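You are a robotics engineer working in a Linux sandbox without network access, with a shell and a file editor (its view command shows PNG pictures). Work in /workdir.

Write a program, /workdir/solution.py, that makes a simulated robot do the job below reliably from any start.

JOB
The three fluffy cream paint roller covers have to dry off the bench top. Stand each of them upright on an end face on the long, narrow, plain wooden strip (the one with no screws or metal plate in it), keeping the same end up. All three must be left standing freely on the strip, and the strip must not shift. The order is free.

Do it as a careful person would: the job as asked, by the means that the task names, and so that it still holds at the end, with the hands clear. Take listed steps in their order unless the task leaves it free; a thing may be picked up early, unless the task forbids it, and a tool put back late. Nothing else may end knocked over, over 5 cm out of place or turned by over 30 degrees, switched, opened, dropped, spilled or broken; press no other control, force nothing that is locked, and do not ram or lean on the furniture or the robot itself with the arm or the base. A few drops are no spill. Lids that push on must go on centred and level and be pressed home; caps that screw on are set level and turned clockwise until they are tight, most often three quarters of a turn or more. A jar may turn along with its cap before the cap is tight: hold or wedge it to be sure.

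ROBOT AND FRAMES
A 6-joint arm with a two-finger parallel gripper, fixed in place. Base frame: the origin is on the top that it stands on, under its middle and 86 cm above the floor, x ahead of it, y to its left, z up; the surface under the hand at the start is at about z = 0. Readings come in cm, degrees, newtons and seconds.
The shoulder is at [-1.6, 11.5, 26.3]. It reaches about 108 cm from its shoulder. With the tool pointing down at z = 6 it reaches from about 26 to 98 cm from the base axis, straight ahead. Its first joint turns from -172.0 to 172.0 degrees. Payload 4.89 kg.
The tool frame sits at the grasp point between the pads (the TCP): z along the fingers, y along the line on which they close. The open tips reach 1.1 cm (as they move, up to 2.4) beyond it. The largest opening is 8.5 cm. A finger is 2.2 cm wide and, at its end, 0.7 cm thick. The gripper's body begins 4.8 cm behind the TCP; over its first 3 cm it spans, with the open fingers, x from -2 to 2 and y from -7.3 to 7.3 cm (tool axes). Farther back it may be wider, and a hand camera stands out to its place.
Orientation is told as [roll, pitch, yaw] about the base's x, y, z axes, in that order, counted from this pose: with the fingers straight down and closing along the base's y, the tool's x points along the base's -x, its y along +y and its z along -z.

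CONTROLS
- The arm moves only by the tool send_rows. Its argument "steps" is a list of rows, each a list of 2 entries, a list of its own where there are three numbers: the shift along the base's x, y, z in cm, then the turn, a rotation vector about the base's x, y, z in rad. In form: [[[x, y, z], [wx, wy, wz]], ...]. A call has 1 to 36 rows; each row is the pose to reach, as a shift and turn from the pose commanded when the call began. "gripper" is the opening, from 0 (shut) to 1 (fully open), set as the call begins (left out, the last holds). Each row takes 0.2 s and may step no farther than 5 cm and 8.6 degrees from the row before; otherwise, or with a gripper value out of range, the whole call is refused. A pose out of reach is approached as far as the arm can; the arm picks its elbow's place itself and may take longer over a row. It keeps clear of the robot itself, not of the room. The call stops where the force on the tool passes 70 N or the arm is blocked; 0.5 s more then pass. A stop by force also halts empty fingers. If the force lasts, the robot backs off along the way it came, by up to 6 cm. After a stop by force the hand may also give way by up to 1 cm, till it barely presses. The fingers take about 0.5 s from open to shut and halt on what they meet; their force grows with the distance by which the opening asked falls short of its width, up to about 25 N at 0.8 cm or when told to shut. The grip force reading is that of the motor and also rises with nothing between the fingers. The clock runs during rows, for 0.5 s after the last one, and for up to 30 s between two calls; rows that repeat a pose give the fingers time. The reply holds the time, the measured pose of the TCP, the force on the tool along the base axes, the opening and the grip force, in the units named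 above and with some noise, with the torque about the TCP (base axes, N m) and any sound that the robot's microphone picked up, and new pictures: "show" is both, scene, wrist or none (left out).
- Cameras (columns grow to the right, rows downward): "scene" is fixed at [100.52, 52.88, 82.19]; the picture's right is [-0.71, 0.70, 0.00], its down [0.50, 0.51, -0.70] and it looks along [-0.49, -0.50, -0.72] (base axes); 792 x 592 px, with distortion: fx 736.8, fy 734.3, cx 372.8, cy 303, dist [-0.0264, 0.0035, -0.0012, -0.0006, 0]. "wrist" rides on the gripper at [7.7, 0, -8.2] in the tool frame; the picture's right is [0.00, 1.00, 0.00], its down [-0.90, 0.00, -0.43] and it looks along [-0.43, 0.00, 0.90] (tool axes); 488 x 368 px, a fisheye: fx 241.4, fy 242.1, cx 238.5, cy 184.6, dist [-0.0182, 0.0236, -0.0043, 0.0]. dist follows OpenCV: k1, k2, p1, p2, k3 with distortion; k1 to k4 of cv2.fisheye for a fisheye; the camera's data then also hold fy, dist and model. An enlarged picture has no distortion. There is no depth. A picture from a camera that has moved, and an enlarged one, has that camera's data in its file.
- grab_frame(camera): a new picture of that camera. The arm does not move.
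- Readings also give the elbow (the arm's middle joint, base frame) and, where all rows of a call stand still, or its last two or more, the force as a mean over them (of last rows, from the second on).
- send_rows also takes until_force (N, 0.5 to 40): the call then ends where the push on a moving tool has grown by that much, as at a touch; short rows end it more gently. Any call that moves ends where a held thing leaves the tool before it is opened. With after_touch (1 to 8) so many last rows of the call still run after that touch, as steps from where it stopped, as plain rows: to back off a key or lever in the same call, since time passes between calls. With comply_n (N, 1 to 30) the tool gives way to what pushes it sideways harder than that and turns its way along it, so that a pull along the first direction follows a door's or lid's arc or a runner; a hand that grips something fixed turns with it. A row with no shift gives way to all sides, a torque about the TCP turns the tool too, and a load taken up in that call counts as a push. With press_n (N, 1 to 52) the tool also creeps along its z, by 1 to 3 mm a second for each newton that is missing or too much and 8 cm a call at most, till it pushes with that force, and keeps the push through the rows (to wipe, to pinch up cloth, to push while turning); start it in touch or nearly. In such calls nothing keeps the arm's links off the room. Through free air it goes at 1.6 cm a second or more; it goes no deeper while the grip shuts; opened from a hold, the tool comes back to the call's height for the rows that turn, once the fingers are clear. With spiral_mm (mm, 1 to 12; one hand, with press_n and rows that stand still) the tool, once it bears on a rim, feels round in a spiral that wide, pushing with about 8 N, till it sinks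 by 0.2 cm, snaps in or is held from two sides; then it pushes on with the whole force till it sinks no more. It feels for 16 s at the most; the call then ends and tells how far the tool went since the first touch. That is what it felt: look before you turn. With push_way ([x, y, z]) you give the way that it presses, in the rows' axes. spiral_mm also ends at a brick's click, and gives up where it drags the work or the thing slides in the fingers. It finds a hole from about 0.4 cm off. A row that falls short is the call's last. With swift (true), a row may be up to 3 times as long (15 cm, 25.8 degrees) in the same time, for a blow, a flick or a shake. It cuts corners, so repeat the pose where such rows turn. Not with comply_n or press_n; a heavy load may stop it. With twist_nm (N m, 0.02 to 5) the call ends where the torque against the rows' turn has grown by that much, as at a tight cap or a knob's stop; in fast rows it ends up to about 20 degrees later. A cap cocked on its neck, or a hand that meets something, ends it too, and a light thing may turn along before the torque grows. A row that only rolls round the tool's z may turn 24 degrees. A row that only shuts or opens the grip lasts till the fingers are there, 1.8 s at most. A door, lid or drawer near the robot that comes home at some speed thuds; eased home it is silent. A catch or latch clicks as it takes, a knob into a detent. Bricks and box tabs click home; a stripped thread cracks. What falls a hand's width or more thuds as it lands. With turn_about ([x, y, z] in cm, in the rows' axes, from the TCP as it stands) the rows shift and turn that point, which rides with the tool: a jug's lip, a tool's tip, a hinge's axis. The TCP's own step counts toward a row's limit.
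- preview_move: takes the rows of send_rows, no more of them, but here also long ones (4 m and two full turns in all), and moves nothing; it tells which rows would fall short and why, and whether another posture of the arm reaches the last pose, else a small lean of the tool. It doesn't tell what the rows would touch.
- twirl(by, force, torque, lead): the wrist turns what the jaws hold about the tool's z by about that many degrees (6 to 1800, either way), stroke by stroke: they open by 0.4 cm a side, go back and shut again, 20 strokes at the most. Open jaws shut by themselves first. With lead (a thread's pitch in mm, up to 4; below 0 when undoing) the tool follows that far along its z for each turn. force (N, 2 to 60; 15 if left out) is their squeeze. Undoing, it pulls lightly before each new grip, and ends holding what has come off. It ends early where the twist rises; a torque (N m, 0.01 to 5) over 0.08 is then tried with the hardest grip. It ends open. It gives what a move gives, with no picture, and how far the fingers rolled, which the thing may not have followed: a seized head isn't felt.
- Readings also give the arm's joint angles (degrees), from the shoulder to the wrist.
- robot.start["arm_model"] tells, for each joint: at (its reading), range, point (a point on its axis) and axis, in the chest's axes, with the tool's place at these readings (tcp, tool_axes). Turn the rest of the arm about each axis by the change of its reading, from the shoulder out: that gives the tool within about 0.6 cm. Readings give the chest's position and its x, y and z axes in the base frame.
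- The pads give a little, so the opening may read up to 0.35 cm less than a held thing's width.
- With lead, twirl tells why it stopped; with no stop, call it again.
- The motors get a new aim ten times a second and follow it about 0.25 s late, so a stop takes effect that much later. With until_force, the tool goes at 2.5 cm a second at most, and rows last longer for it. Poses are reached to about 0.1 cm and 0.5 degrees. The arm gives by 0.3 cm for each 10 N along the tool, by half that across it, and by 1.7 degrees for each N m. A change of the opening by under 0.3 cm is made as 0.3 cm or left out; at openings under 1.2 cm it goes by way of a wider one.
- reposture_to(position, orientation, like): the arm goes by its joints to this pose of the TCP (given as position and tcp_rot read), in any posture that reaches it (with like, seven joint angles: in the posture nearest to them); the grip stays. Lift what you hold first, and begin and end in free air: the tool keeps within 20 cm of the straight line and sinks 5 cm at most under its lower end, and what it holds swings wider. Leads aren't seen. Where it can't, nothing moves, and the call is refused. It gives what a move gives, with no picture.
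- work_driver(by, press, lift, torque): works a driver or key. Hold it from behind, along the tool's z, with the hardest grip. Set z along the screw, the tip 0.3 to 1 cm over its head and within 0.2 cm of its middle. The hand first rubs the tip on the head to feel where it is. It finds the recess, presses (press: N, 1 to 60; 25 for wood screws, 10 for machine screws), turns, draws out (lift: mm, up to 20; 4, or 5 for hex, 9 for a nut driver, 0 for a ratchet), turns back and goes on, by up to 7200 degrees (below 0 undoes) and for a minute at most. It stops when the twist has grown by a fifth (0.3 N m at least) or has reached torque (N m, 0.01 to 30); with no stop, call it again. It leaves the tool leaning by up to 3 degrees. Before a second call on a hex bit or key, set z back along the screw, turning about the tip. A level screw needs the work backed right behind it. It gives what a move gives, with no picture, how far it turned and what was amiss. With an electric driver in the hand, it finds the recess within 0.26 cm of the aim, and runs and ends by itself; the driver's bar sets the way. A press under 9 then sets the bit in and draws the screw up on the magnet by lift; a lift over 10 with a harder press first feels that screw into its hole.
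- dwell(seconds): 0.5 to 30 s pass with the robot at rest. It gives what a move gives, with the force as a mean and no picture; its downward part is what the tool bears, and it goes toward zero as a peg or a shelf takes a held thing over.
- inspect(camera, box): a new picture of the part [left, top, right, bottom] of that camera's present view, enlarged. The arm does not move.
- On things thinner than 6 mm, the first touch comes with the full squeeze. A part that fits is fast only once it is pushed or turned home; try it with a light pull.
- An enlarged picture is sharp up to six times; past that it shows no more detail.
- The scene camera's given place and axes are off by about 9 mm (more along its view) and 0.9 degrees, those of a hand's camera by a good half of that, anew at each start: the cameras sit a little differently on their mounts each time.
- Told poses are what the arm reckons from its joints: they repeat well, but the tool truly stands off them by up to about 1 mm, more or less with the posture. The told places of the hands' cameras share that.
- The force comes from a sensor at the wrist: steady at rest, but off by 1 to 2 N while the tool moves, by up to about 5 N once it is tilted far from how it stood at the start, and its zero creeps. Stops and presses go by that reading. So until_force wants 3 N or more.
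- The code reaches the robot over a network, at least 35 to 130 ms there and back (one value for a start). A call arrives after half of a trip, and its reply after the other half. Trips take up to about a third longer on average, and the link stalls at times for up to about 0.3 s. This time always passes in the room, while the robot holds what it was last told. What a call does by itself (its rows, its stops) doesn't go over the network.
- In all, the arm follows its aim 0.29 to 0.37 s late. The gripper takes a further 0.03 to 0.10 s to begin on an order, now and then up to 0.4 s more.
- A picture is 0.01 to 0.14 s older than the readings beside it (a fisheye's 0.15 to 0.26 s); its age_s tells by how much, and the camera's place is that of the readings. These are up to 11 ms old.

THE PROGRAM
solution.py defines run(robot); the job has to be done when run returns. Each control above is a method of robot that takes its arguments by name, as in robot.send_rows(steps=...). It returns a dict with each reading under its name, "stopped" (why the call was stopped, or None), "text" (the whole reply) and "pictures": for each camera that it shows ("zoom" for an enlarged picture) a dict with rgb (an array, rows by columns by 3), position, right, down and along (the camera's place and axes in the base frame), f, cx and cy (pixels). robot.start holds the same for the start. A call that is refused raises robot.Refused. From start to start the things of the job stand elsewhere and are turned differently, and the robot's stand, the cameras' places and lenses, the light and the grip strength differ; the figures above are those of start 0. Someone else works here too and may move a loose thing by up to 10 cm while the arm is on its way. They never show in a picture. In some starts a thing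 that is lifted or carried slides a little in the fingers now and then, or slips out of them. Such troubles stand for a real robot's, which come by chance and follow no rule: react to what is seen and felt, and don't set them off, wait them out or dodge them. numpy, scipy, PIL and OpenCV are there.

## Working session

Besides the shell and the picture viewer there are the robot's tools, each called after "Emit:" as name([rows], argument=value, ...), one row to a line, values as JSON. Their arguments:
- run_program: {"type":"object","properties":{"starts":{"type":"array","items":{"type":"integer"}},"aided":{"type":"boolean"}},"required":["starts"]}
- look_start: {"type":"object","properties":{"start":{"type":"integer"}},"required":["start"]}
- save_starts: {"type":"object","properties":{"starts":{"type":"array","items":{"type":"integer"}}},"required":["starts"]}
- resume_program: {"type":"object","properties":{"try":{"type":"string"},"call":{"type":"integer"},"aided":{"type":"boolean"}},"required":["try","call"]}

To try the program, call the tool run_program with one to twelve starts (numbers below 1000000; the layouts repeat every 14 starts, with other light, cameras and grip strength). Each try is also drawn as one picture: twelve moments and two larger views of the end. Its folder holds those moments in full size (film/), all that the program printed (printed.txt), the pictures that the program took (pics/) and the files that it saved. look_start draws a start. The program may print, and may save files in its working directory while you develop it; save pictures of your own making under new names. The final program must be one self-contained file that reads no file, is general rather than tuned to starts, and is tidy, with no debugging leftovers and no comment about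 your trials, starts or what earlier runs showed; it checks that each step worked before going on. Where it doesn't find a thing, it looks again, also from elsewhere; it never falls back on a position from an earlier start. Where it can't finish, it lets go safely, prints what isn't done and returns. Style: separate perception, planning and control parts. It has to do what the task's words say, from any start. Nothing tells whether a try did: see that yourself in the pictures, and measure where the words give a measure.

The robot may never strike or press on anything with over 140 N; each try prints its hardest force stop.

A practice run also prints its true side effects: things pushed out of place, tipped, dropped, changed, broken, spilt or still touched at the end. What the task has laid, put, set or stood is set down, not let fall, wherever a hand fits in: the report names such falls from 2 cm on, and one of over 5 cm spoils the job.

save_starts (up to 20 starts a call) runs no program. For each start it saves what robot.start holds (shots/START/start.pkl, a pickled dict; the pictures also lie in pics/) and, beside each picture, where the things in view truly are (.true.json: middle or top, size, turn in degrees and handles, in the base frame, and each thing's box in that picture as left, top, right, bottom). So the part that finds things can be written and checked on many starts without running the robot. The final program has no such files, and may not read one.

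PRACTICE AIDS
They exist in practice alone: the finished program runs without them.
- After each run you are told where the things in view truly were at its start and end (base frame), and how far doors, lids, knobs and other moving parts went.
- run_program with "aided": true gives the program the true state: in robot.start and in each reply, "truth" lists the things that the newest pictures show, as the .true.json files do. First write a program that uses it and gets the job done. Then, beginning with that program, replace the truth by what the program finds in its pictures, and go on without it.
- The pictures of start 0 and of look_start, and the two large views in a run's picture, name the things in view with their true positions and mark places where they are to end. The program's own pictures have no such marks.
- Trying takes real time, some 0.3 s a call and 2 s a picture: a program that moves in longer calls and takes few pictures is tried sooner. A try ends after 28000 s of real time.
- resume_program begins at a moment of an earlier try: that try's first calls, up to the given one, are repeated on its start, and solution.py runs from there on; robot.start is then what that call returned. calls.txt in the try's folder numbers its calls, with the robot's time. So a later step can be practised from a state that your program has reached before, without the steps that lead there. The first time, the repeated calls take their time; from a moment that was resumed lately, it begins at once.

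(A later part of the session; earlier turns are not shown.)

View /workdir/m_a.png

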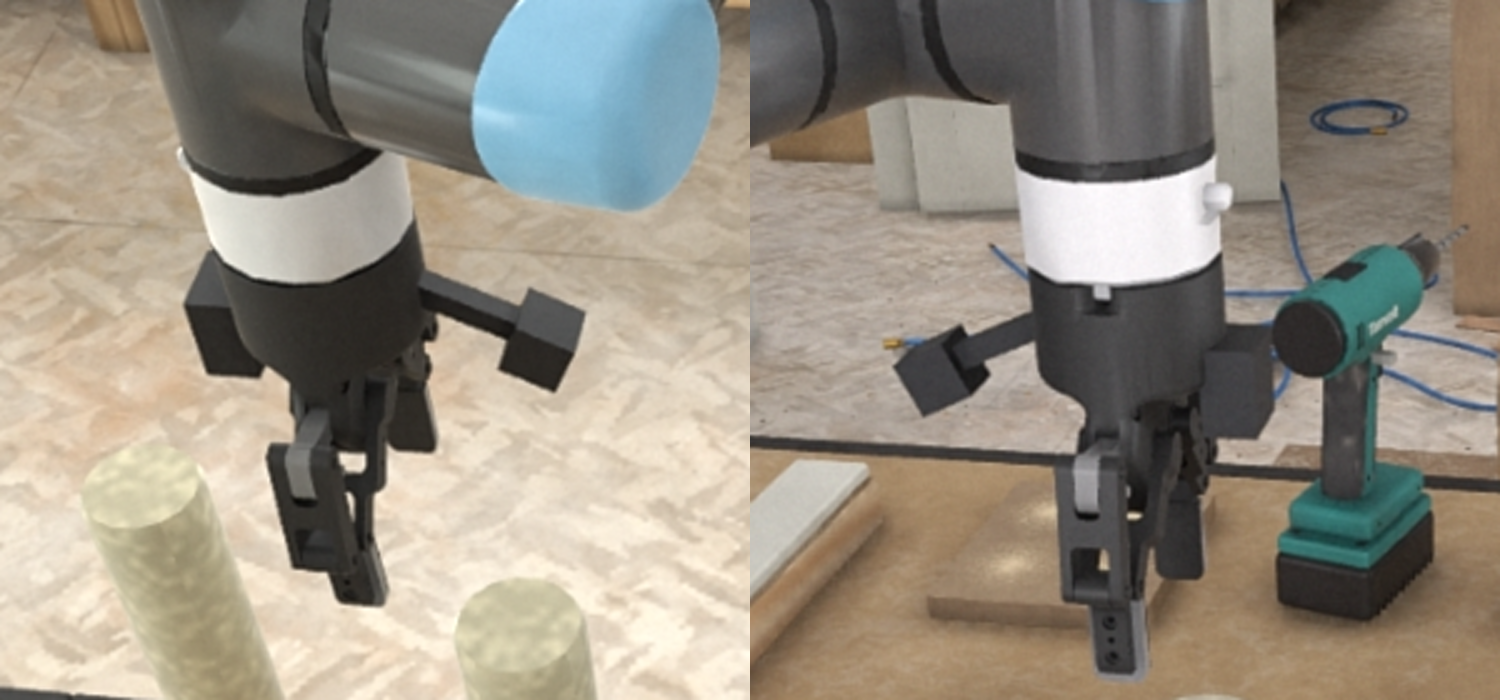

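View /workdir/m_b.png

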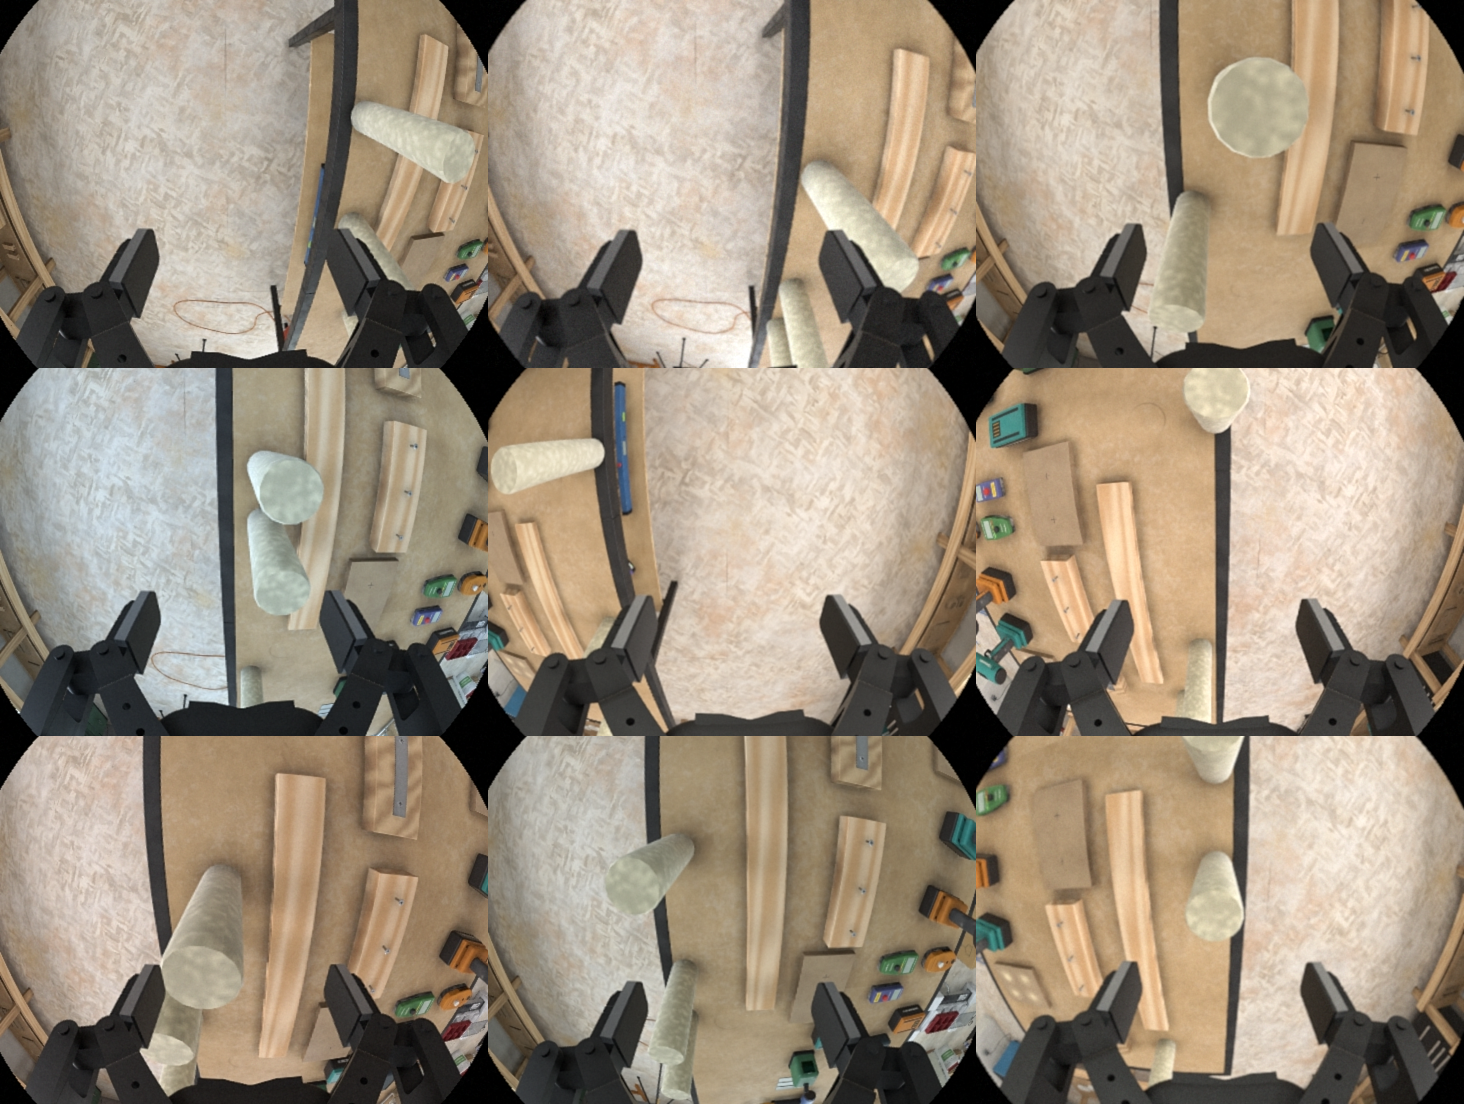

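```bash
mkdir -p /workdir/dev && cd /workdir/dev; cat > kin0.py <<'E'
import numpy as np, pickle, cv2
from scipy.spatial.transform import Rotation as Rot
UP=np.array([0,0,1.])
def project(p,P):
    A=np.array([p['right'],p['down'],p['along']]); X=(np.asarray(P,float)-p['position'])@A.T
    k=p.get('dist'); 
    if p.get('model')=='fisheye':
        r=np.hypot(X[...,0],X[...,1])+1e-9; t=np.arctan2(r,X[...,2]); td=t*(1+k[0]*t**2+k[1]*t**4+k[2]*t**6+k[3]*t**8)
        x,y=X[...,0]*td/r,X[...,1]*td/r
    else:
        x,y=X[...,0]/X[...,2],X[...,1]/X[...,2]; r2=x*x+y*y; g=1+k[0]*r2+k[1]*r2**2+k[4]*r2**3
        x,y=x*g+2*k[2]*x*y+k[3]*(r2+2*x*x),y*g+k[2]*(r2+2*y*y)+2*k[3]*x*y
    return np.stack([p['f']*x+p['cx'],p['fy']*y+p['cy']],-1),np.linalg.norm(X,axis=-1)
HAND=np.array([(0,s*y,z,r) for s in(1,-1) for y,z,r in((4.6,0.4,1.2),(4.6,-1.4,1.2),(5.5,-3.2,1.7),(5.4,-5.8,2.2),(4,-8.3,2.2))]+
 [(0,0,-7.2,2.4),(0,0,-11,4.2),(0,0,-14.5,4.2),(0,0,-18,4.4),(0,0,-22,4.3),(0,0,-26,4.6),(8.3,0,-9.4,2.4),(5.5,0,-11.2,1.3),(-4.8,0,-9.5,3)])
def arm(p,R):
    z=R[:,2]; W=p-24.2*z; b=np.array([6,0,26.3]); d=W-b; r=np.hypot(*d[:2])
    q1=np.arctan2(d[1],d[0])-np.arcsin(13.3/r); u=np.array([np.cos(q1),np.sin(q1),0]); n=np.cross(UP,u)
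    a5=np.cross(n,z); a5/=np.linalg.norm(a5); V=W+10*a5-13.3*n-b; D=np.linalg.norm(V)
    q3=np.arccos((D*D-42.5**2-39.2**2)/(2*42.5*39.2)); q2=np.arctan2(V@u,V[2])-np.arctan2(39.2*np.sin(q3),42.5+39.2*np.cos(q3))
    E=b+42.5*(np.sin(q2)*u+np.cos(q2)*UP); V=V+b
    q6=np.arctan2(np.cross(a5,R[:,0])@z,a5@R[:,0])
    S=[]
    def cap(a,c,r,k): S.extend([(*(a+(c-a)*t),r) for t in np.linspace(0,1,k)])
    cap(b+13.8*n,E+13.8*n,5.6,10); cap(E+15*n,E,6.3,4); cap(E+.7*n,V+.7*n,4.3,10); cap(V-1.5*n,V+13.3*n,4.5,4); cap(V+13.3*n+1.5*a5,W,4.5,4)
    S.extend([(*(p+R@h[:3]),h[3]) for h in HAND])
    return np.degrees([q1,q2,q3,np.arccos(z@n),q6]),np.array(S)
if __name__=='__main__':
    ims=[]
    for s in (4,13,3,16):
        d=pickle.load(open(f'../shots/{s}/start.pkl','rb')); p=d['pictures']['scene']
        q,S=arm(np.array(d['position']),np.diag([-1.,1,-1])); print(q,d['joint angles'])
        im=p['rgb'].copy(); uv,D=project(p,S[:,:3])
        for a,r,dd in zip(uv,S[:,3],D): cv2.circle(im,tuple(np.round(a).astype(int)),int(p['f']*r/dd),(255,0,0),1)
        ims.append(im)
    cv2.imwrite('../m_a.png',np.vstack([np.hstack(ims[:2]),np.hstack(ims[2:])])[...,::-1])
E
python3 kin0.py
```

```text
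[-17.60370923  12.00078447 101.27656903  90.         -17.60370923] [-17.7, 12.0, 0.0, 101.3, 113.2, 90.0, -17.7]
[-15.99751897  -7.0999013  122.77505397  90.         -15.99751897] [-16.1, -7.2, 0.0, 122.8, 115.7, 90.0, -16.1]
[-64.30681922  -1.30677508 109.23836859  90.         -64.30681922] [-64.4, -1.4, 0.0, 109.3, 107.9, 90.0, -64.4]
[-14.0573126   -5.16041982 108.05492161  90.         -14.0573126 ] [-14.2, -5.2, 0.0, 108.0, 102.8, 90.0, -14.1]
```

View /workdir/m_a.png

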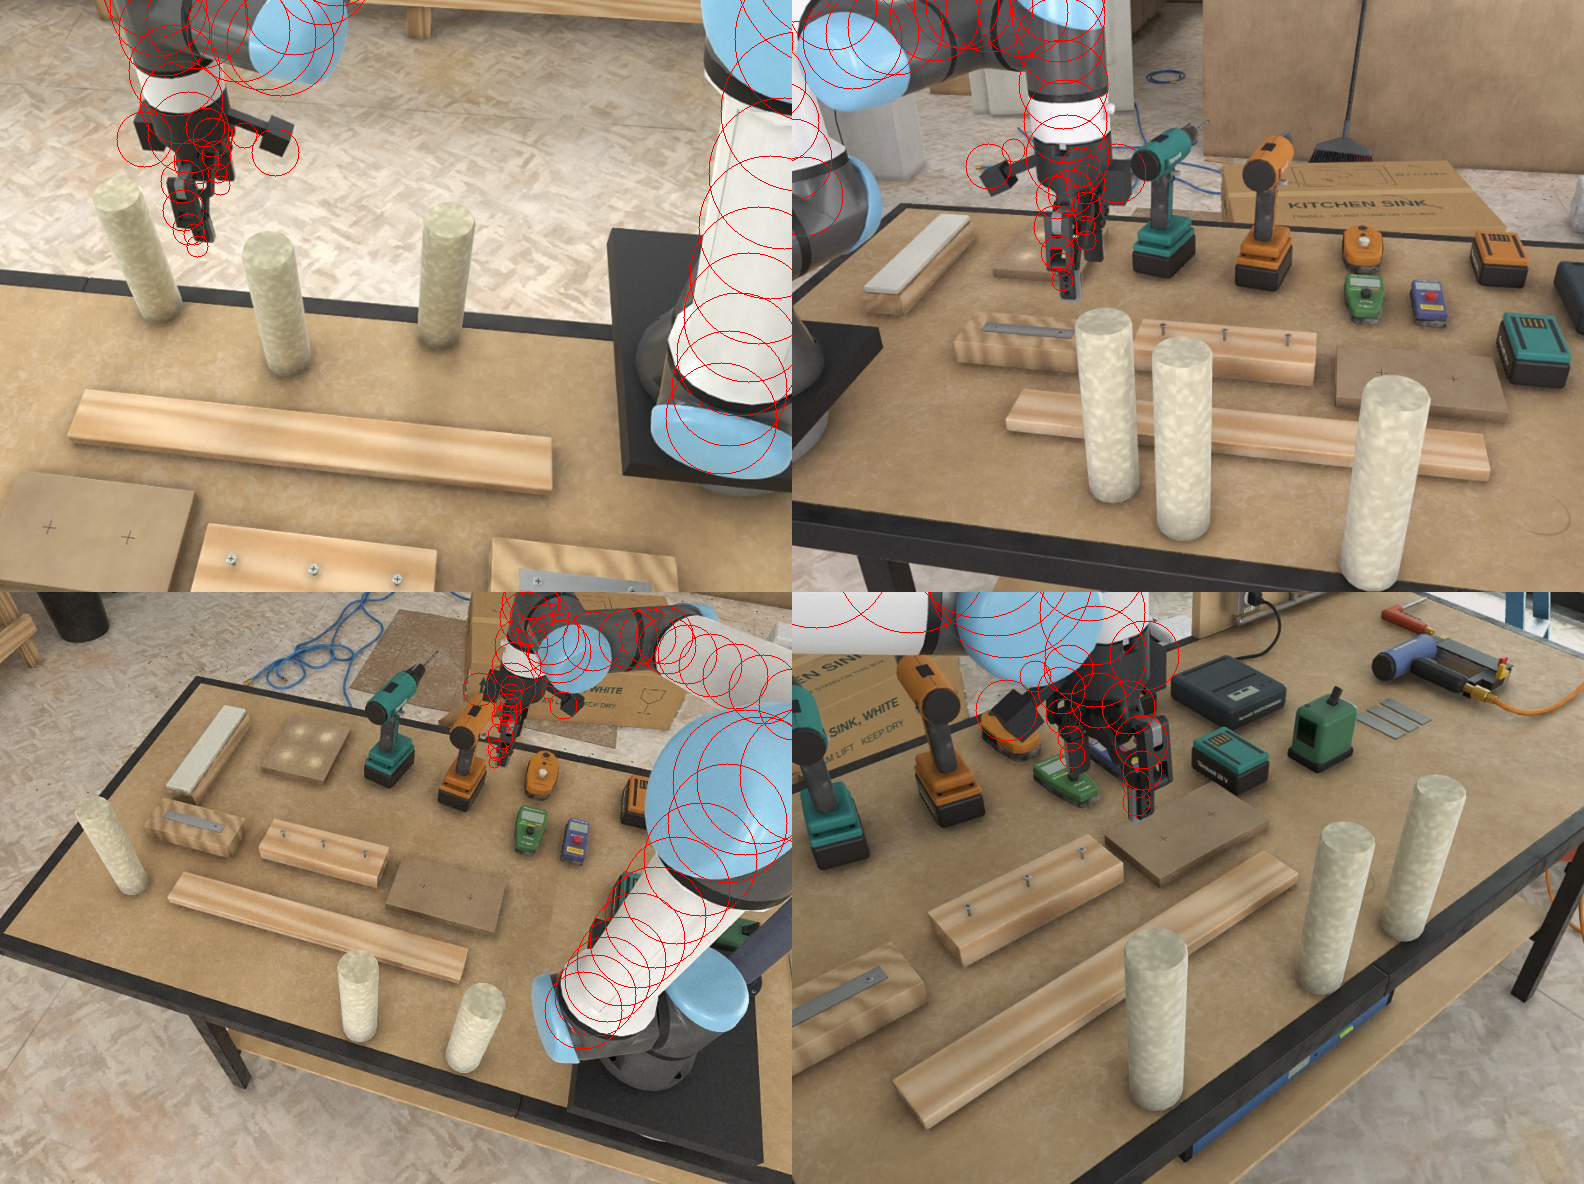

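```bash
cd /workdir/dev; cat > aided1.py <<'E'
import pickle
import numpy as np
from scipy.spatial.transform import Rotation

UP = np.array([0.0, 0.0, 1.0])
COVER_RADIUS, COVER_HEIGHT = 3.0, 23.0
TOOL_DOWN = np.diag([-1.0, 1.0, -1.0])
HAND = np.array(
    [(0, s * y, z, r) for s in (1, -1) for y, z, r in
     ((4.6, 0.4, 1.2), (4.6, -1.4, 1.2), (5.5, -3.2, 1.7), (5.4, -5.8, 2.2), (4.0, -8.3, 2.2))]
    + [(0, 0, -7.2, 2.4), (0, 0, -11, 4.2), (0, 0, -14.5, 4.2), (0, 0, -18, 4.4), (0, 0, -22, 4.3),
       (0, 0, -26, 4.8), (8.3, 0, -9.4, 2.4), (5.5, 0, -11.2, 1.3), (-4.8, 0, -9.5, 3.0)])
def unit(v): return v/np.linalg.norm(v,axis=-1,keepdims=True)
def wrap(a): return (a+180)%360-180
def tool_axes(poses):
    poses=np.atleast_2d(poses)
    return Rotation.from_euler('yz',np.c_[-poses[:,4],poses[:,3]],degrees=True).as_matrix()@TOOL_DOWN
SH=np.array([6,0,26.3])
def solve(poses):
    R=tool_axes(poses); z=R[:,:,2]; p=poses[:,:3]
    W=p-24.2*z; d=W-SH; r=np.hypot(d[:,0],d[:,1])
    q1=np.arctan2(d[:,1],d[:,0])-np.arcsin(np.minimum(13.3/r,1)); u=np.c_[np.cos(q1),np.sin(q1),0*q1]; n=np.cross(UP,u)
    a5=unit(np.cross(n,z)); V=W+10*a5-13.3*n-SH; D=np.linalg.norm(V,axis=1)
    q3=np.arccos(np.clip((D*D-42.5**2-39.2**2)/(2*42.5*39.2),-1,1))
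    q2=np.arctan2((V*u).sum(1),V[:,2])-np.arctan2(39.2*np.sin(q3),42.5+39.2*np.cos(q3))
    E=SH+42.5*(np.sin(q2)[:,None]*u+np.cos(q2)[:,None]*UP); V=V+SH
    q6=np.arctan2((np.cross(a5,R[:,:,0])*z).sum(1),(a5*R[:,:,0]).sum(1)); q5=np.arccos((z*n).sum(1))
    q=np.degrees(np.c_[q1,q2,q3,q5,q6])
    ok=(r>17)&(q[:,2]>16)&(q[:,2]<158)&(abs(q[:,3]-90)<55)&(abs(q[:,4])<168)
    C=[];Rr=[]
    for a,b,rad,k in((SH+13.8*n,E+13.8*n,5.6,12),(E+16*n,E,6.3,5),(E+.7*n,V+.7*n,4.3,12),(V-2.5*n,V+13.3*n,4.7,5),(V+13.3*n+2.5*a5,W,4.7,5)):
        C.append(a[:,None]+(b-a)[:,None]*np.linspace(0,1,k)[:,None]); Rr+= [rad]*k
    C.append(p[:,None]+np.einsum('nij,sj->nsi',R,HAND[:,:3])); Rr+=list(HAND[:,3])
    return ok,q,np.concatenate(C,1),np.array(Rr)
def clearance(C,Rr,covers):
    out=np.full(len(C),50.)
    for c in covers:
        h=np.maximum(np.hypot(C[...,0]-c[0],C[...,1]-c[1])-3,0); v=np.maximum(C[...,2]-c[2]-23,0)
        out=np.minimum(out,(np.hypot(h,v)-Rr).min(1))
    return out
def dense(way):
    out=[way[0]]
    for a,b in zip(way,way[1:]):
        k=int(max(np.linalg.norm((b-a)[:3])/1.5,abs(b-a)[3:].max()/5))+1
        out+=[a+(b-a)*(i+1)/k for i in range(k)]
    return np.array(out)
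def margin(way,covers,held=False):
    P=dense(way); ok,q,C,Rr=solve(P)
    if not ok.all(): return -9
    m=clearance(C,Rr,covers).min()
    if held:
        for c in covers: m=min(m,np.hypot(P[:,0]-c[0],P[:,1]-c[1]).min()-6)
    return m
def back(pose,z):
    p=pose.copy(); a=tool_axes(pose)[0,:,2]; p[:3]+=a*(z-p[2])/a[2]; return p
def bearing(p): return np.degrees(np.arctan2(p[1]-SH[1],p[0]-SH[0]))
def grasps(c,others):
    out=[]
    for t in(0,15,25,35,40,45,50,55,60):
        for h in range(-90,91,15):
            g=np.array([c[0],c[1],c[2]+23-3.2,bearing(c)+h,t],float)
            m=min(margin([back(g,30),g,g+[0,0,4,0,0]],others),5)
            if m>1.2: out.append((t*.15+abs(h)*.02+2*(5-m)+.3*max(0,28-solve(g[None])[1][0,2]),g))
    return sorted(out,key=lambda x:x[0])
def transfers(c,others,strip):
    e=np.array([np.cos(np.radians(strip[2])),np.sin(np.radians(strip[2]))]); out=[]
    for cost,g in grasps(c,others)[:3]:
        for s in(-22,-15,-8,0,8,15,22):
            xy=strip[:2]+s*e
            if any(np.hypot(*(o[:2]-xy))<13 for o in others if o[2]>1): continue
            h0=bearing(xy); h=h0+(strip[2]-h0+90)%180-90
            p=np.array([*xy,2+23-3.2,h,g[4]])
            up=np.array([0,0,2,0,0]); lift=g.copy(); lift[2]=p[2]+2
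            m=min(margin([lift,p+up,p],others,True),margin([p,back(p,32)],others),5)
            if m>1.5: out.append((cost+2*(5-m)+.1*np.hypot(*(xy-c[:2])),g,p))
    return sorted(out,key=lambda x:x[0])
def plan(todo,done,strip):
    if not todo: return []
    for i in sorted(range(len(todo)),key=lambda i:-np.hypot(*todo[i][:2])):
        rest=todo[:i]+todo[i+1:]
        for cost,g,p in transfers(todo[i],rest+done,strip)[:3]:
            tail=plan(rest,done+[np.array([p[0],p[1],2.])],strip)
            if tail is not None: return [(todo[i],g,p)]+tail
    return None

class Ctl:
    def __init__(s,robot):
        s.robot=robot; s.last=robot.start; s.log=[('start',robot.start)]; s.pose=s.read()
    def read(s,near=0):
        r=s.last['tcp_rot']; return np.array([*s.last['position'],near+wrap(r[2]-near),-r[1]])
    def note(s,tag,r):
        r=dict(r); s.log.append((tag,r))
        if 'position' in r: s.last=r
        print(tag,r.get('t'),r.get('position'),r.get('tcp_rot'),'F',r.get('wrist_force'),r.get('ft_torque'),'op',r.get('opening'),r.get('gripper_force'),'STOP',r.get('stopped'))
        if r.get('stopped') or 'sound' in r['text']: print('    TEXT',r['text'].replace('\n',' | '))
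        if r.get('truth'):
            th=r['truth']['things'] if isinstance(r['truth'],dict) else r['truth']
            print('      ',[(t['centre'],t['tilt'],t['yaw']) for t in th if t['name'] in('roller cover','filler strip')])
        return r
    def move(s,tag,way,v=15,w=30,hold=2,**kw):
        way=[s.pose]+list(way)
        T=np.r_[0,np.cumsum([max(np.linalg.norm((b-a)[:3])/v,np.linalg.norm((b-a)[3:])/w,1e-3) for a,b in zip(way,way[1:])])]
        n=int(np.ceil(T[-1]/.2))+2; k=np.arange(n)+.5; sp=np.minimum(1,np.minimum(k,n-k)/2.); t=np.cumsum(sp)/sp.sum()*T[-1]
        P=np.array([np.interp(t,T,c) for c in np.array(way).T]).T
        P=np.vstack([P]+[P[-1:]]*hold)
        for i in range(0,len(P),28):
            Q=P[i:i+28]; R=Rotation.from_euler('xyz',s.last['tcp_rot'],degrees=True).as_matrix()@TOOL_DOWN
            rv=Rotation.from_matrix(tool_axes(Q)@R.T).as_rotvec()
            rows=[[list(map(float,q[:3]-s.last['position'])),list(map(float,x))] for q,x in zip(Q,rv)]
            k2=dict(kw)
            if i+28<len(P): k2.pop('show',None)
            r=s.note(tag,s.robot.send_rows(steps=rows,**k2)); s.pose=s.read(Q[-1,3])
            if r['stopped']: break
        return r
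    def grip(s,tag,g,n=4,**kw):
        return s.note(tag,s.robot.send_rows(steps=[[[0,0,0],[0,0,0]]]*n,gripper=g,**kw))
def things(r):
    th=r['truth']['things'] if isinstance(r['truth'],dict) else r['truth']
    cov=[np.array([*t['centre'][:2],t['centre'][2]-11.5]) for t in th if t['name']=='roller cover']
    st=[np.array([*t['centre'][:2],t['yaw']]) for t in th if t['name']=='filler strip']
    return cov,(st[0] if st else None)
def run(robot):
    c=Ctl(robot)
    try: job(c,robot)
    finally: pickle.dump(c.log,open('log.pkl','wb'))
def job(c,robot):
    cov,strip=things(robot.start)
    p=c.pose.copy(); p[2]=40; c.move('rise',[p])
    h0=bearing(strip); h=h0+(strip[2]-h0+90)%180-90
    for dh in(-90,0,90):
        p=np.array([strip[0],strip[1],40,h+dh,0]); p[:2]-=7.7*tool_axes(p)[0,:2,0]
        if dh==0: p[:2]-=8*unit(strip[:2])
        r=c.move('survey',[p],show='both' if dh==0 else 'wrist')
    for k in range(5):
        r=c.note('scene',robot.grab_frame(camera='scene'))
        cov,strip=things(r)
        todo=[x for x in cov if x[2]<1 and x[2]>-1]; done=[x for x in cov if x[2]>1]
        if not todo: break
        pl=plan(todo,done,strip); print('PLAN',pl)
        if not pl: break
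        cv,g,p=pl[0]
        hv=back(g,30); a=c.pose.copy(); a[2]=max(a[2],33); b=back(g,33)
        r=c.move('hover',[a,b,hv],show='both')
        cov,_=things(r)
        if min(np.hypot(*(x-cv)[:2]) for x in cov)>.3: print('MOVED'); continue
        r=c.move('down',[g],v=7,show='both')
        c.grip('close',0.6,show='wrist')
        lift=g.copy(); lift[2]=p[2]+2
        r=c.move('lift',[lift],v=5,show='both')
        r=c.move('carry',[p+[0,0,2,0,0]],v=10,w=20,show='both')
        r=c.move('set',[p-[0,0,.6,0,0]],v=1.5,until_force=4,hold=0,show='wrist')
        c.grip('open',1.0,show='wrist')
        r=c.move('retreat',[back(c.pose,32)],v=7,show='both')
    p=c.pose.copy(); p[2]=40; c.move('rise',[p],show='both')
E
cp aided1.py ../solution.py; python3 - <<'E'
import json,time,numpy as np
from aided1 import *
np.set_printoptions(precision=1,suppress=True)
for s in range(14):
    if s==6: continue
    cov,st=things({'truth':json.load(open(f'../shots/{s}/pics/000_scene.true.json'))})
    t=time.time(); pl=plan(cov,[],st); print(s,round(time.time()-t,1),[ (g,p,solve(g[None])[1][0,2].round()) for c,g,p in pl] if pl else None)
E
```

```text
0 0.5 [(array([90.8,  4.2, 19.8,  2.8,  0. ]), array([76.2,  8.1, 21.8,  0. ,  0. ]), np.float64(43.0)), (array([69. , -5. , 19.8, -4.5,  0. ]), array([62.2,  8.1, 21.8,  0. ,  0. ]), np.float64(96.0)), (array([55.3, -7.6, 19.8, -8.8,  0. ]), array([46.2,  8.1, 21.8, -0. ,  0. ]), np.float64(118.0))]
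1 0.5 [(array([99.9,  3.9, 19.8,  2.4, 15. ]), array([78. ,  2.9, 21.8, -5. , 15. ]), np.float64(33.0)), (array([66.7, -6.4, 19.8, -6. ,  0. ]), array([64.1,  4.1, 21.8, -5. ,  0. ]), np.float64(100.0)), (array([ 44.1,  -7.8,  19.8, -11.6,   0. ]), array([48.1,  5.5, 21.8, -5. ,  0. ]), np.float64(134.0))]
2 0.5 [(array([92.2, -8.2, 19.8, -5.4,  0. ]), array([79.8, 10. , 21.8,  2. ,  0. ]), np.float64(36.0)), (array([76.7, -7.3, 19.8,  9.1,  0. ]), array([65.8,  9.5, 21.8,  2. ,  0. ]), np.float64(81.0)), (array([50.3, -6.9, 19.8, -8.9,  0. ]), array([49.8,  8.9, 21.8,  2. ,  0. ]), np.float64(126.0))]
3 0.6 [(array([104.5,  -8.4,  19.8,  -4.9,  25. ]), array([ 87.4, -10. ,  21.8,  -0. ,  25. ]), np.float64(28.0)), (array([50.3,  6.9, 19.8,  8.9,  0. ]), array([ 43.4, -10. ,  21.8,   0. ,   0. ]), np.float64(126.0)), (array([31.8,  6.7, 19.8, 29.6,  0. ]), array([ 73.4, -10. ,  21.8,   0. ,   0. ]), np.float64(149.0))]
4 0.5 [(array([76.5, -8.6, 19.8, -7. ,  0. ]), array([74. , 10. , 21.8,  0. ,  0. ]), np.float64(81.0)), (array([56.8, -2.1, 19.8, -2.4,  0. ]), array([60. , 10. , 21.8,  0. ,  0. ]), np.float64(117.0)), (array([ 37. ,  -8.8,  19.8, -15.8,   0. ]), array([37. , 10. , 21.8,  0. ,  0. ]), np.float64(143.0))]
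5 0.4 [(array([107.5,  -0.9,  19.8,  14.5,  35. ]), array([83.1, -7.9, 21.8,  2. , 35. ]), np.float64(29.0)), (array([ 82.9,   3.4,  19.8, -57.5,  15. ]), array([53.1, -9. , 21.8,  2. , 15. ]), np.float64(75.0)), (array([39.1,  3.8, 19.8,  6.5,  0. ]), array([39.1, -9.5, 21.8,  2. ,  0. ]), np.float64(141.0))]
7 0.4 [(array([108.5,  -5.8,  19.8,  -3.2,  40. ]), array([82. ,  5.9, 21.8,  0. , 40. ]), np.float64(32.0)), (array([64.4, -4.6, 19.8, -4.5,  0. ]), array([68. ,  5.9, 21.8,  0. ,  0. ]), np.float64(104.0)), (array([54.1, -4.6, 19.8, -5.5,  0. ]), array([52. ,  5.9, 21.8,  0. ,  0. ]), np.float64(121.0))]
8 0.5 [(array([110.6,  -8.1,  19.8,  -4.4,  45. ]), array([82. ,  6.4, 21.8,  0. , 45. ]), np.float64(25.0)), (array([69.8, -5.1, 19.8, -4.6,  0. ]), array([68. ,  6.4, 21.8,  0. ,  0. ]), np.float64(95.0)), (array([53.4, -4. , 19.8, -4.8,  0. ]), array([52. ,  6.4, 21.8,  0. ,  0. ]), np.float64(122.0))]
9 0.6 [(array([110.1,   0.3,  19.8,  15.2,  45. ]), array([102. , -13.1,  21.8,   0. ,  45. ]), np.float64(28.0)), (array([79.8,  6.1, 19.8,  4.7,  0. ]), array([ 80. , -13.1,  21.8,   0. ,   0. ]), np.float64(74.0)), (array([37. , 10. , 19.8, 17.9,  0. ]), array([ 58. , -13.1,  21.8,   0. ,   0. ]), np.float64(142.0))]
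10 0.6 [(array([92.2, -3.6, 19.8, -2.4,  0. ]), array([ 78.3, -10. ,  21.8,  -0. ,   0. ]), np.float64(38.0)), (array([52.1, -1.3, 19.8, -1.6,  0. ]), array([ 48.3, -10. ,  21.8,  -0. ,   0. ]), np.float64(124.0)), (array([37. ,  5.6, 19.8, 10.2,  0. ]), array([ 34.3, -10. ,  21.8,  -0. ,   0. ]), np.float64(144.0))]
11 0.6 [(array([ 64. , -77.4,  19.8, -53.2,  25. ]), array([ 65. , -44. ,  21.8, -45. ,  25. ]), np.float64(38.0)), (array([ 46.4, -51. ,  19.8, -51.6,   0. ]), array([ 55.1, -34.1,  21.8, -45. ,   0. ]), np.float64(93.0)), (array([ 18.7, -25.4,  19.8, -63.4,   0. ]), array([ 33.8, -12.8,  21.8, -45. ,   0. ]), np.float64(147.0))]
12 0.6 [(array([110.4,  -0.1,  19.8,  14.9,  45. ]), array([ 93.9, -10.2,  21.8,  -1. ,  45. ]), np.float64(26.0)), (array([84.7,  5.9, 19.8,  4.3,  0. ]), array([79.9, -9.9, 21.8, -1. ,  0. ]), np.float64(62.0)), (array([30.9, 10.1, 19.8, 22.1,  0. ]), array([49.9, -9.4, 21.8, -1. ,  0. ]), np.float64(149.0))]
13 0.6 [(array([80.2, -9.2, 19.8, -7.1,  0. ]), array([79.5, 10. , 21.8,  0. ,  0. ]), np.float64(72.0)), (array([60. , -5.6, 19.8, -5.9,  0. ]), array([64.5, 10. , 21.8,  0. ,  0. ]), np.float64(111.0)), (array([50.9, -1.2, 19.8, -1.5,  0. ]), array([49.5, 10. , 21.8,  0. ,  0. ]), np.float64(126.0))]
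```

Emit:
run_program(starts=[0,8], aided=true)

```text
start 0: the program crashed; ended at 21 s after 6 calls; force stops 0; side effects: none; picture: runs/002_start0/film.png
truly, at the start (base frame, cm): roller cover middle [55.3, -7.6, 11.5], turned -77.0 degrees; filler strip middle [54.2, 8.1, 1.0], turned 180.0 degrees; roller cover middle [69.0, -5.0, 11.5], turned -108.0 degrees; roller cover middle [90.8, 4.2, 11.5], turned -143.0 degrees; pilot drill direction switch middle [46.4, 57.1, 17.6], slid to -0.4 (shut -0.4, open 0.4); pilot drill middle [46.1, 57.3, 14.7], turned 75.0 degrees; wall cleat first screw middle [42.5, 27.0, 5.4], slid to 0.0 (shut 0.0, open 1.6); wall cleat second screw middle [51.5, 27.0, 5.4], slid to 0.0 (shut 0.0, open 1.6); pilot drill chuck middle [48.5, 66.4, 20.8], turned to 0.0 degrees (shut 0.0, open 360.0); old blocking second screw middle [27.5, 25.0, 3.9], slid to 1.65 (shut 0.0, open 1.6); wall cleat middle [51.5, 27.0, 1.9], turned 0.0 degrees; screw gun middle [64.1, 55.3, 14.7], turned 80.0 degrees; pilot drill battery middle [46.0, 57.0, 2.8], turned 75.0 degrees; wall cleat third screw middle [60.5, 27.0, 5.4], slid to 0.0 (shut 0.0, open 1.6); old blocking middle [22.5, 25.0, 1.9], turned 0.0 degrees; old blocking first screw middle [17.5, 25.0, 3.9], slid to 1.65 (shut 0.0, open 1.6)
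truly, at the end (base frame, cm): 
truly, parts that move: pilot drill direction switch slides from -4 (shut) to 4 (open) mm: -4 at the start, -4 to -4 on the way, -4 at the end; wall cleat first screw slides from 0 (shut) to 16 (open) mm: 0 at the start, 0 to 0 on the way, 0 at the end; wall cleat second screw slides from 0 (shut) to 16 (open) mm: 0 at the start, 0 to 0 on the way, 0 at the end; pilot drill chuck turns from 0 (shut) to 360 (open) degrees: 0 at the start, 0 to 0 on the way, 0 at the end; old blocking second screw slides from 0 (shut) to 16 (open) mm: 16.5 at the start, 16.5 to 16.5 on the way, 16.5 at the end; wall cleat third screw slides from 0 (shut) to 16 (open) mm: 0 at the start, 0 to 0 on the way, 0 at the end; old blocking first screw slides from 0 (shut) to 16 (open) mm: 16.5 at the start, 16.5 to 16.5 on the way, 16.5 at the end
rise 2.3 [40.02, 38.49, 39.98] [0.0, 0.0, 0.0] F [-0.3, -0.5, -0.4] [0.07, -0.04, -0.01] op 8.53 0.0 STOP None
       [([55.3, -7.6, 11.5], 0, -77.0), ([54.2, 8.1, 1.0], 0, 180.0), ([69.0, -5.0, 11.5], 0, -108.0), ([90.8, 4.2, 11.5], 0, -143.0)]
survey 6.8 [54.25, 0.4, 39.99] [0.1, -0.1, -90.0] F [0.3, -0.1, 0.0] [0.03, 0.04, 0.01] op 8.53 0.1 STOP None
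       [([55.3, -7.6, 11.5], 0, -77.0), ([54.2, 8.1, 1.0], 0, 180.0), ([69.0, -5.0, 11.5], 0, -108.0), ([90.8, 4.2, 11.5], 0, -143.0)]
survey 11.5 [53.96, 6.97, 40.09] [-0.2, 0.1, 0.0] F [0.7, -1.0, -0.3] [0.15, 0.07, 0.02] op 8.53 0.0 STOP None
       [([55.3, -7.6, 11.5], 0, -77.0), ([54.2, 8.1, 1.0], 0, 180.0), ([69.0, -5.0, 11.5], 0, -108.0), ([90.8, 4.2, 11.5], 0, -143.0)]
survey 16.2 [54.23, 15.74, 39.98] [0.3, 0.1, 90.1] F [-0.3, -0.8, 0.0] [0.12, -0.05, 0.01] op 8.53 0.2 STOP None
       [([55.3, -7.6, 11.5], 0, -77.0), ([54.2, 8.1, 1.0], 0, 180.0), ([69.0, -5.0, 11.5], 0, -108.0), ([90.8, 4.2, 11.5], 0, -143.0)]
scene None None None F None None op None None STOP None
       [([55.3, -7.6, 11.5], 0, -77.0), ([54.2, 8.1, 1.0], 0, 180.0), ([69.0, -5.0, 11.5], 0, -108.0), ([90.8, 4.2, 11.5], 0, -143.0)]
PLAN [(array([90.8,  4.2,  0. ]), array([90.8       ,  4.2       , 19.8       ,  2.83544568,  0.        ]), array([76.2,  8.1, 21.8,  0. ,  0. ])), (array([69., -5.,  0.]), array([69.        , -5.        , 19.8       , -4.53777251,  0.        ]), array([6.22000000e+01, 8.10000000e+00, 2.18000000e+01, 1.42108547e-14,
       0.00000000e+00])), (array([55.3, -7.6,  0. ]), array([55.3       , -7.6       , 19.8       , -8.76362783,  0.        ]), array([ 4.62000000e+01,  8.10000000e+00,  2.18000000e+01, -2.84217094e-14,
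        0.00000000e+00]))]
hover 21.4 [90.78, 4.2, 29.98] [-0.3, 0.1, 2.7] F [0.2, -0.4, 0.4] [0.05, 0.02, 0.02] op 8.53 0.0 STOP None
Traceback (most recent call last):
  File "solution.py", line 124, in run
    try: job(c,robot)
         ~~~^^^^^^^^^
  File "solution.py", line 145, in job
    if min(np.hypot(*(x-cv)[:2]) for x in cov)>.3: print('MOVED'); continue
       ~~~^^^^^^^^^^^^^^^^^^^^^^^^^^^^^^^^^^^^
ValueError: min() iterable argument is empty

start 8: the program ran to its end; ended at 89 s after 33 calls; force stops 0; side effects: none; picture: runs/002_start8/film.png
truly, at the start (base frame, cm): roller cover middle [53.4, -4.0, 11.5], turned 92.0 degrees; filler strip middle [60.0, 6.4, 1.0], turned 0.0 degrees; roller cover middle [69.8, -5.1, 11.5], turned -6.0 degrees; roller cover middle [110.6, -8.1, 11.5], turned -74.0 degrees; wall cleat second screw middle [56.0, 23.4, 5.4], slid to 0.0 (shut 0.0, open 1.6); wall cleat first screw middle [47.0, 23.4, 5.4], slid to 0.0 (shut 0.0, open 1.6); wall cleat third screw middle [65.0, 23.4, 5.4], slid to 0.0 (shut 0.0, open 1.6); wall cleat middle [56.0, 23.4, 1.9], turned 0.0 degrees; old blocking second screw middle [32.0, 21.4, 3.9], slid to 1.65 (shut 0.0, open 1.6); screw gun direction switch middle [64.4, 55.1, 17.6], slid to -0.4 (shut -0.4, open 0.4); screw gun middle [64.1, 55.3, 14.7], turned 80.0 degrees; pilot drill direction switch middle [46.4, 57.1, 17.6], slid to -0.4 (shut -0.4, open 0.4); pilot drill middle [46.1, 57.3, 14.7], turned 75.0 degrees; old blocking middle [27.0, 21.4, 1.9], turned 0.0 degrees; drawer front middle [83.0, 21.4, 1.0], turned 0.0 degrees; old blocking first screw middle [22.0, 21.4, 3.9], slid to 1.65 (shut 0.0, open 1.6)
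truly, at the end (base frame, cm): roller cover middle [52.0, 6.4, 13.5], turned 98.0 degrees; filler strip middle [60.0, 6.4, 1.0], turned 0.0 degrees; roller cover middle [68.0, 6.3, 13.5], turned -1.0 degrees; roller cover middle [82.0, 6.5, 13.5], turned -66.0 degrees; wall cleat second screw middle [56.0, 23.4, 5.4], slid to 0.0 (shut 0.0, open 1.6); wall cleat first screw middle [47.0, 23.4, 5.4], slid to 0.0 (shut 0.0, open 1.6); wall cleat third screw middle [65.0, 23.4, 5.4], slid to 0.0 (shut 0.0, open 1.6); wall cleat middle [56.0, 23.4, 1.9], turned 0.0 degrees; old blocking second screw middle [32.0, 21.4, 3.9], slid to 1.65 (shut 0.0, open 1.6)
truly, parts that move: wall cleat second screw slides from 0 (shut) to 16 (open) mm: 0 at the start, 0 to 0 on the way, 0 at the end; wall cleat first screw slides from 0 (shut) to 16 (open) mm: 0 at the start, 0 to 0 on the way, 0 at the end; wall cleat third screw slides from 0 (shut) to 16 (open) mm: 0 at the start, 0 to 0 on the way, 0 at the end; old blocking second screw slides from 0 (shut) to 16 (open) mm: 16.5 at the start, 16.5 to 16.5 on the way, 16.5 at the end; screw gun direction switch slides from -4 (shut) to 4 (open) mm: -4 at the start, -4 to -4 on the way, -4 at the end; pilot drill direction switch slides from -4 (shut) to 4 (open) mm: -4 at the start, -4 to -4 on the way, -4 at the end; old blocking first screw slides from 0 (shut) to 16 (open) mm: 16.5 at the start, 16.5 to 16.5 on the way, 16.5 at the end; laser level switch turns from -25 (shut) to 25 (open) degrees: -25 at the start, -25 to -25 on the way, -25 at the end
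 5.16 1.9 STOP None
       [([53.3, -4.0, 11.5], 0, 93.0), ([60.0, 6.4, 1.0], 0, 0.0), ([68.0, 6.3, 13.5], 0, -1.0), ([82.0, 6.5, 13.5], 0, -66.0)]
lift 76.5 [53.43, -3.98, 23.69] [-0.1, 0.2, -4.6] F [-0.3, -0.2, -0.7] [0.02, -0.03, -0.01] op 5.16 1.6 STOP None
       [([53.4, -4.0, 15.3], 0, 93.0), ([60.0, 6.4, 1.0], 0, 0.0), ([68.0, 6.3, 13.5], 0, -1.0), ([82.0, 6.5, 13.5], 0, -66.0)]
carry 79.3 [51.95, 6.36, 23.76] [0.2, -0.1, -0.1] F [-0.8, -0.1, -0.3] [0.01, -0.12, 0.01] op 5.16 1.3 STOP None
       [([52.0, 6.4, 15.4], 0, 98.0), ([60.0, 6.4, 1.0], 0, 0.0), ([68.0, 6.3, 13.5], 0, -1.0), ([82.0, 6.5, 13.5], 0, -66.0)]
set 82.1 [52.01, 6.36, 21.79] [0.2, -0.1, -0.1] F [-0.3, -0.4, -0.2] [0.04, -0.06, 0.02] op 5.16 1.8 STOP stopped in row 10: the force on the tool changed by as much as was asked; the commanded pose now lies on the row's line, as far along as the tool got
    TEXT t: 82.1 | position: [52.01, 6.36, 21.79] | tcp_rot: [0.2, -0.1, -0.1] | wrist_force: [-0.3, -0.4, -0.2] | ft_torque: [0.04, -0.06, 0.02] | opening: 5.16 | gripper_force: 1.8 | joint angles: [-9.0, 3.4, 0.0, 122.1, 125.5, 89.8, -8.9] | elbow: [8.59, 0.28, 68.7] | joints allow a turn about the tool's z of: [180.0, -160.0] | chest position: [-0.02, 0.0, 26.3] | chest axes: [[1.0, 0.0, 0.0], [0.0, 1.0, 0.0], [0.0, 0.0, 1.0]] | stopped in row 10: the force on the tool changed by as much as was asked; the commanded pose now lies on the row's line, as far along as the tool got
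       [([52.0, 6.3, 13.5], 0, 98.0), ([60.0, 6.4, 1.0], 0, 0.0), ([68.0, 6.3, 13.5], 0, -1.0), ([82.0, 6.5, 13.5], 0, -66.0)]
open 83.8 [52.01, 6.36, 21.8] [0.2, -0.1, -0.1] F [-0.1, -0.4, 0.3] [0.05, -0.02, 0.02] op 8.52 0.1 STOP None
       [([52.0, 6.4, 13.5], 0, 98.0), ([60.0, 6.4, 1.0], 0, 0.0), ([68.0, 6.3, 13.5], 0, -1.0), ([82.0, 6.5, 13.5], 0, -66.0)]
retreat 87.0 [51.98, 6.36, 32.02] [-0.5, -0.4, -0.1] F [-0.6, -0.2, 0.1] [0.02, -0.11, -0.01] op 8.52 0.1 STOP None
       [([52.0, 6.4, 13.5], 0, 98.0), ([60.0, 6.4, 1.0], 0, 0.0), ([68.0, 6.3, 13.5], 0, -1.0), ([82.0, 6.5, 13.5], 0, -66.0)]
scene None None None F None None op None None STOP None
       [([52.0, 6.4, 13.5], 0, 98.0), ([60.0, 6.4, 1.0], 0, 0.0), ([68.0, 6.3, 13.5], 0, -1.0), ([82.0, 6.5, 13.5], 0, -66.0)]
rise 89.4 [51.96, 6.38, 40.0] [0.2, -0.1, -0.1] F [-0.3, 0.3, 0.0] [-0.05, -0.05, -0.01] op 8.52 0.1 STOP None
       [([52.0, 6.4, 13.5], 0, 98.0), ([60.0, 6.4, 1.0], 0, 0.0), ([68.0, 6.3, 13.5], 0, -1.0), ([82.0, 6.5, 13.5], 0, -66.0)]
```

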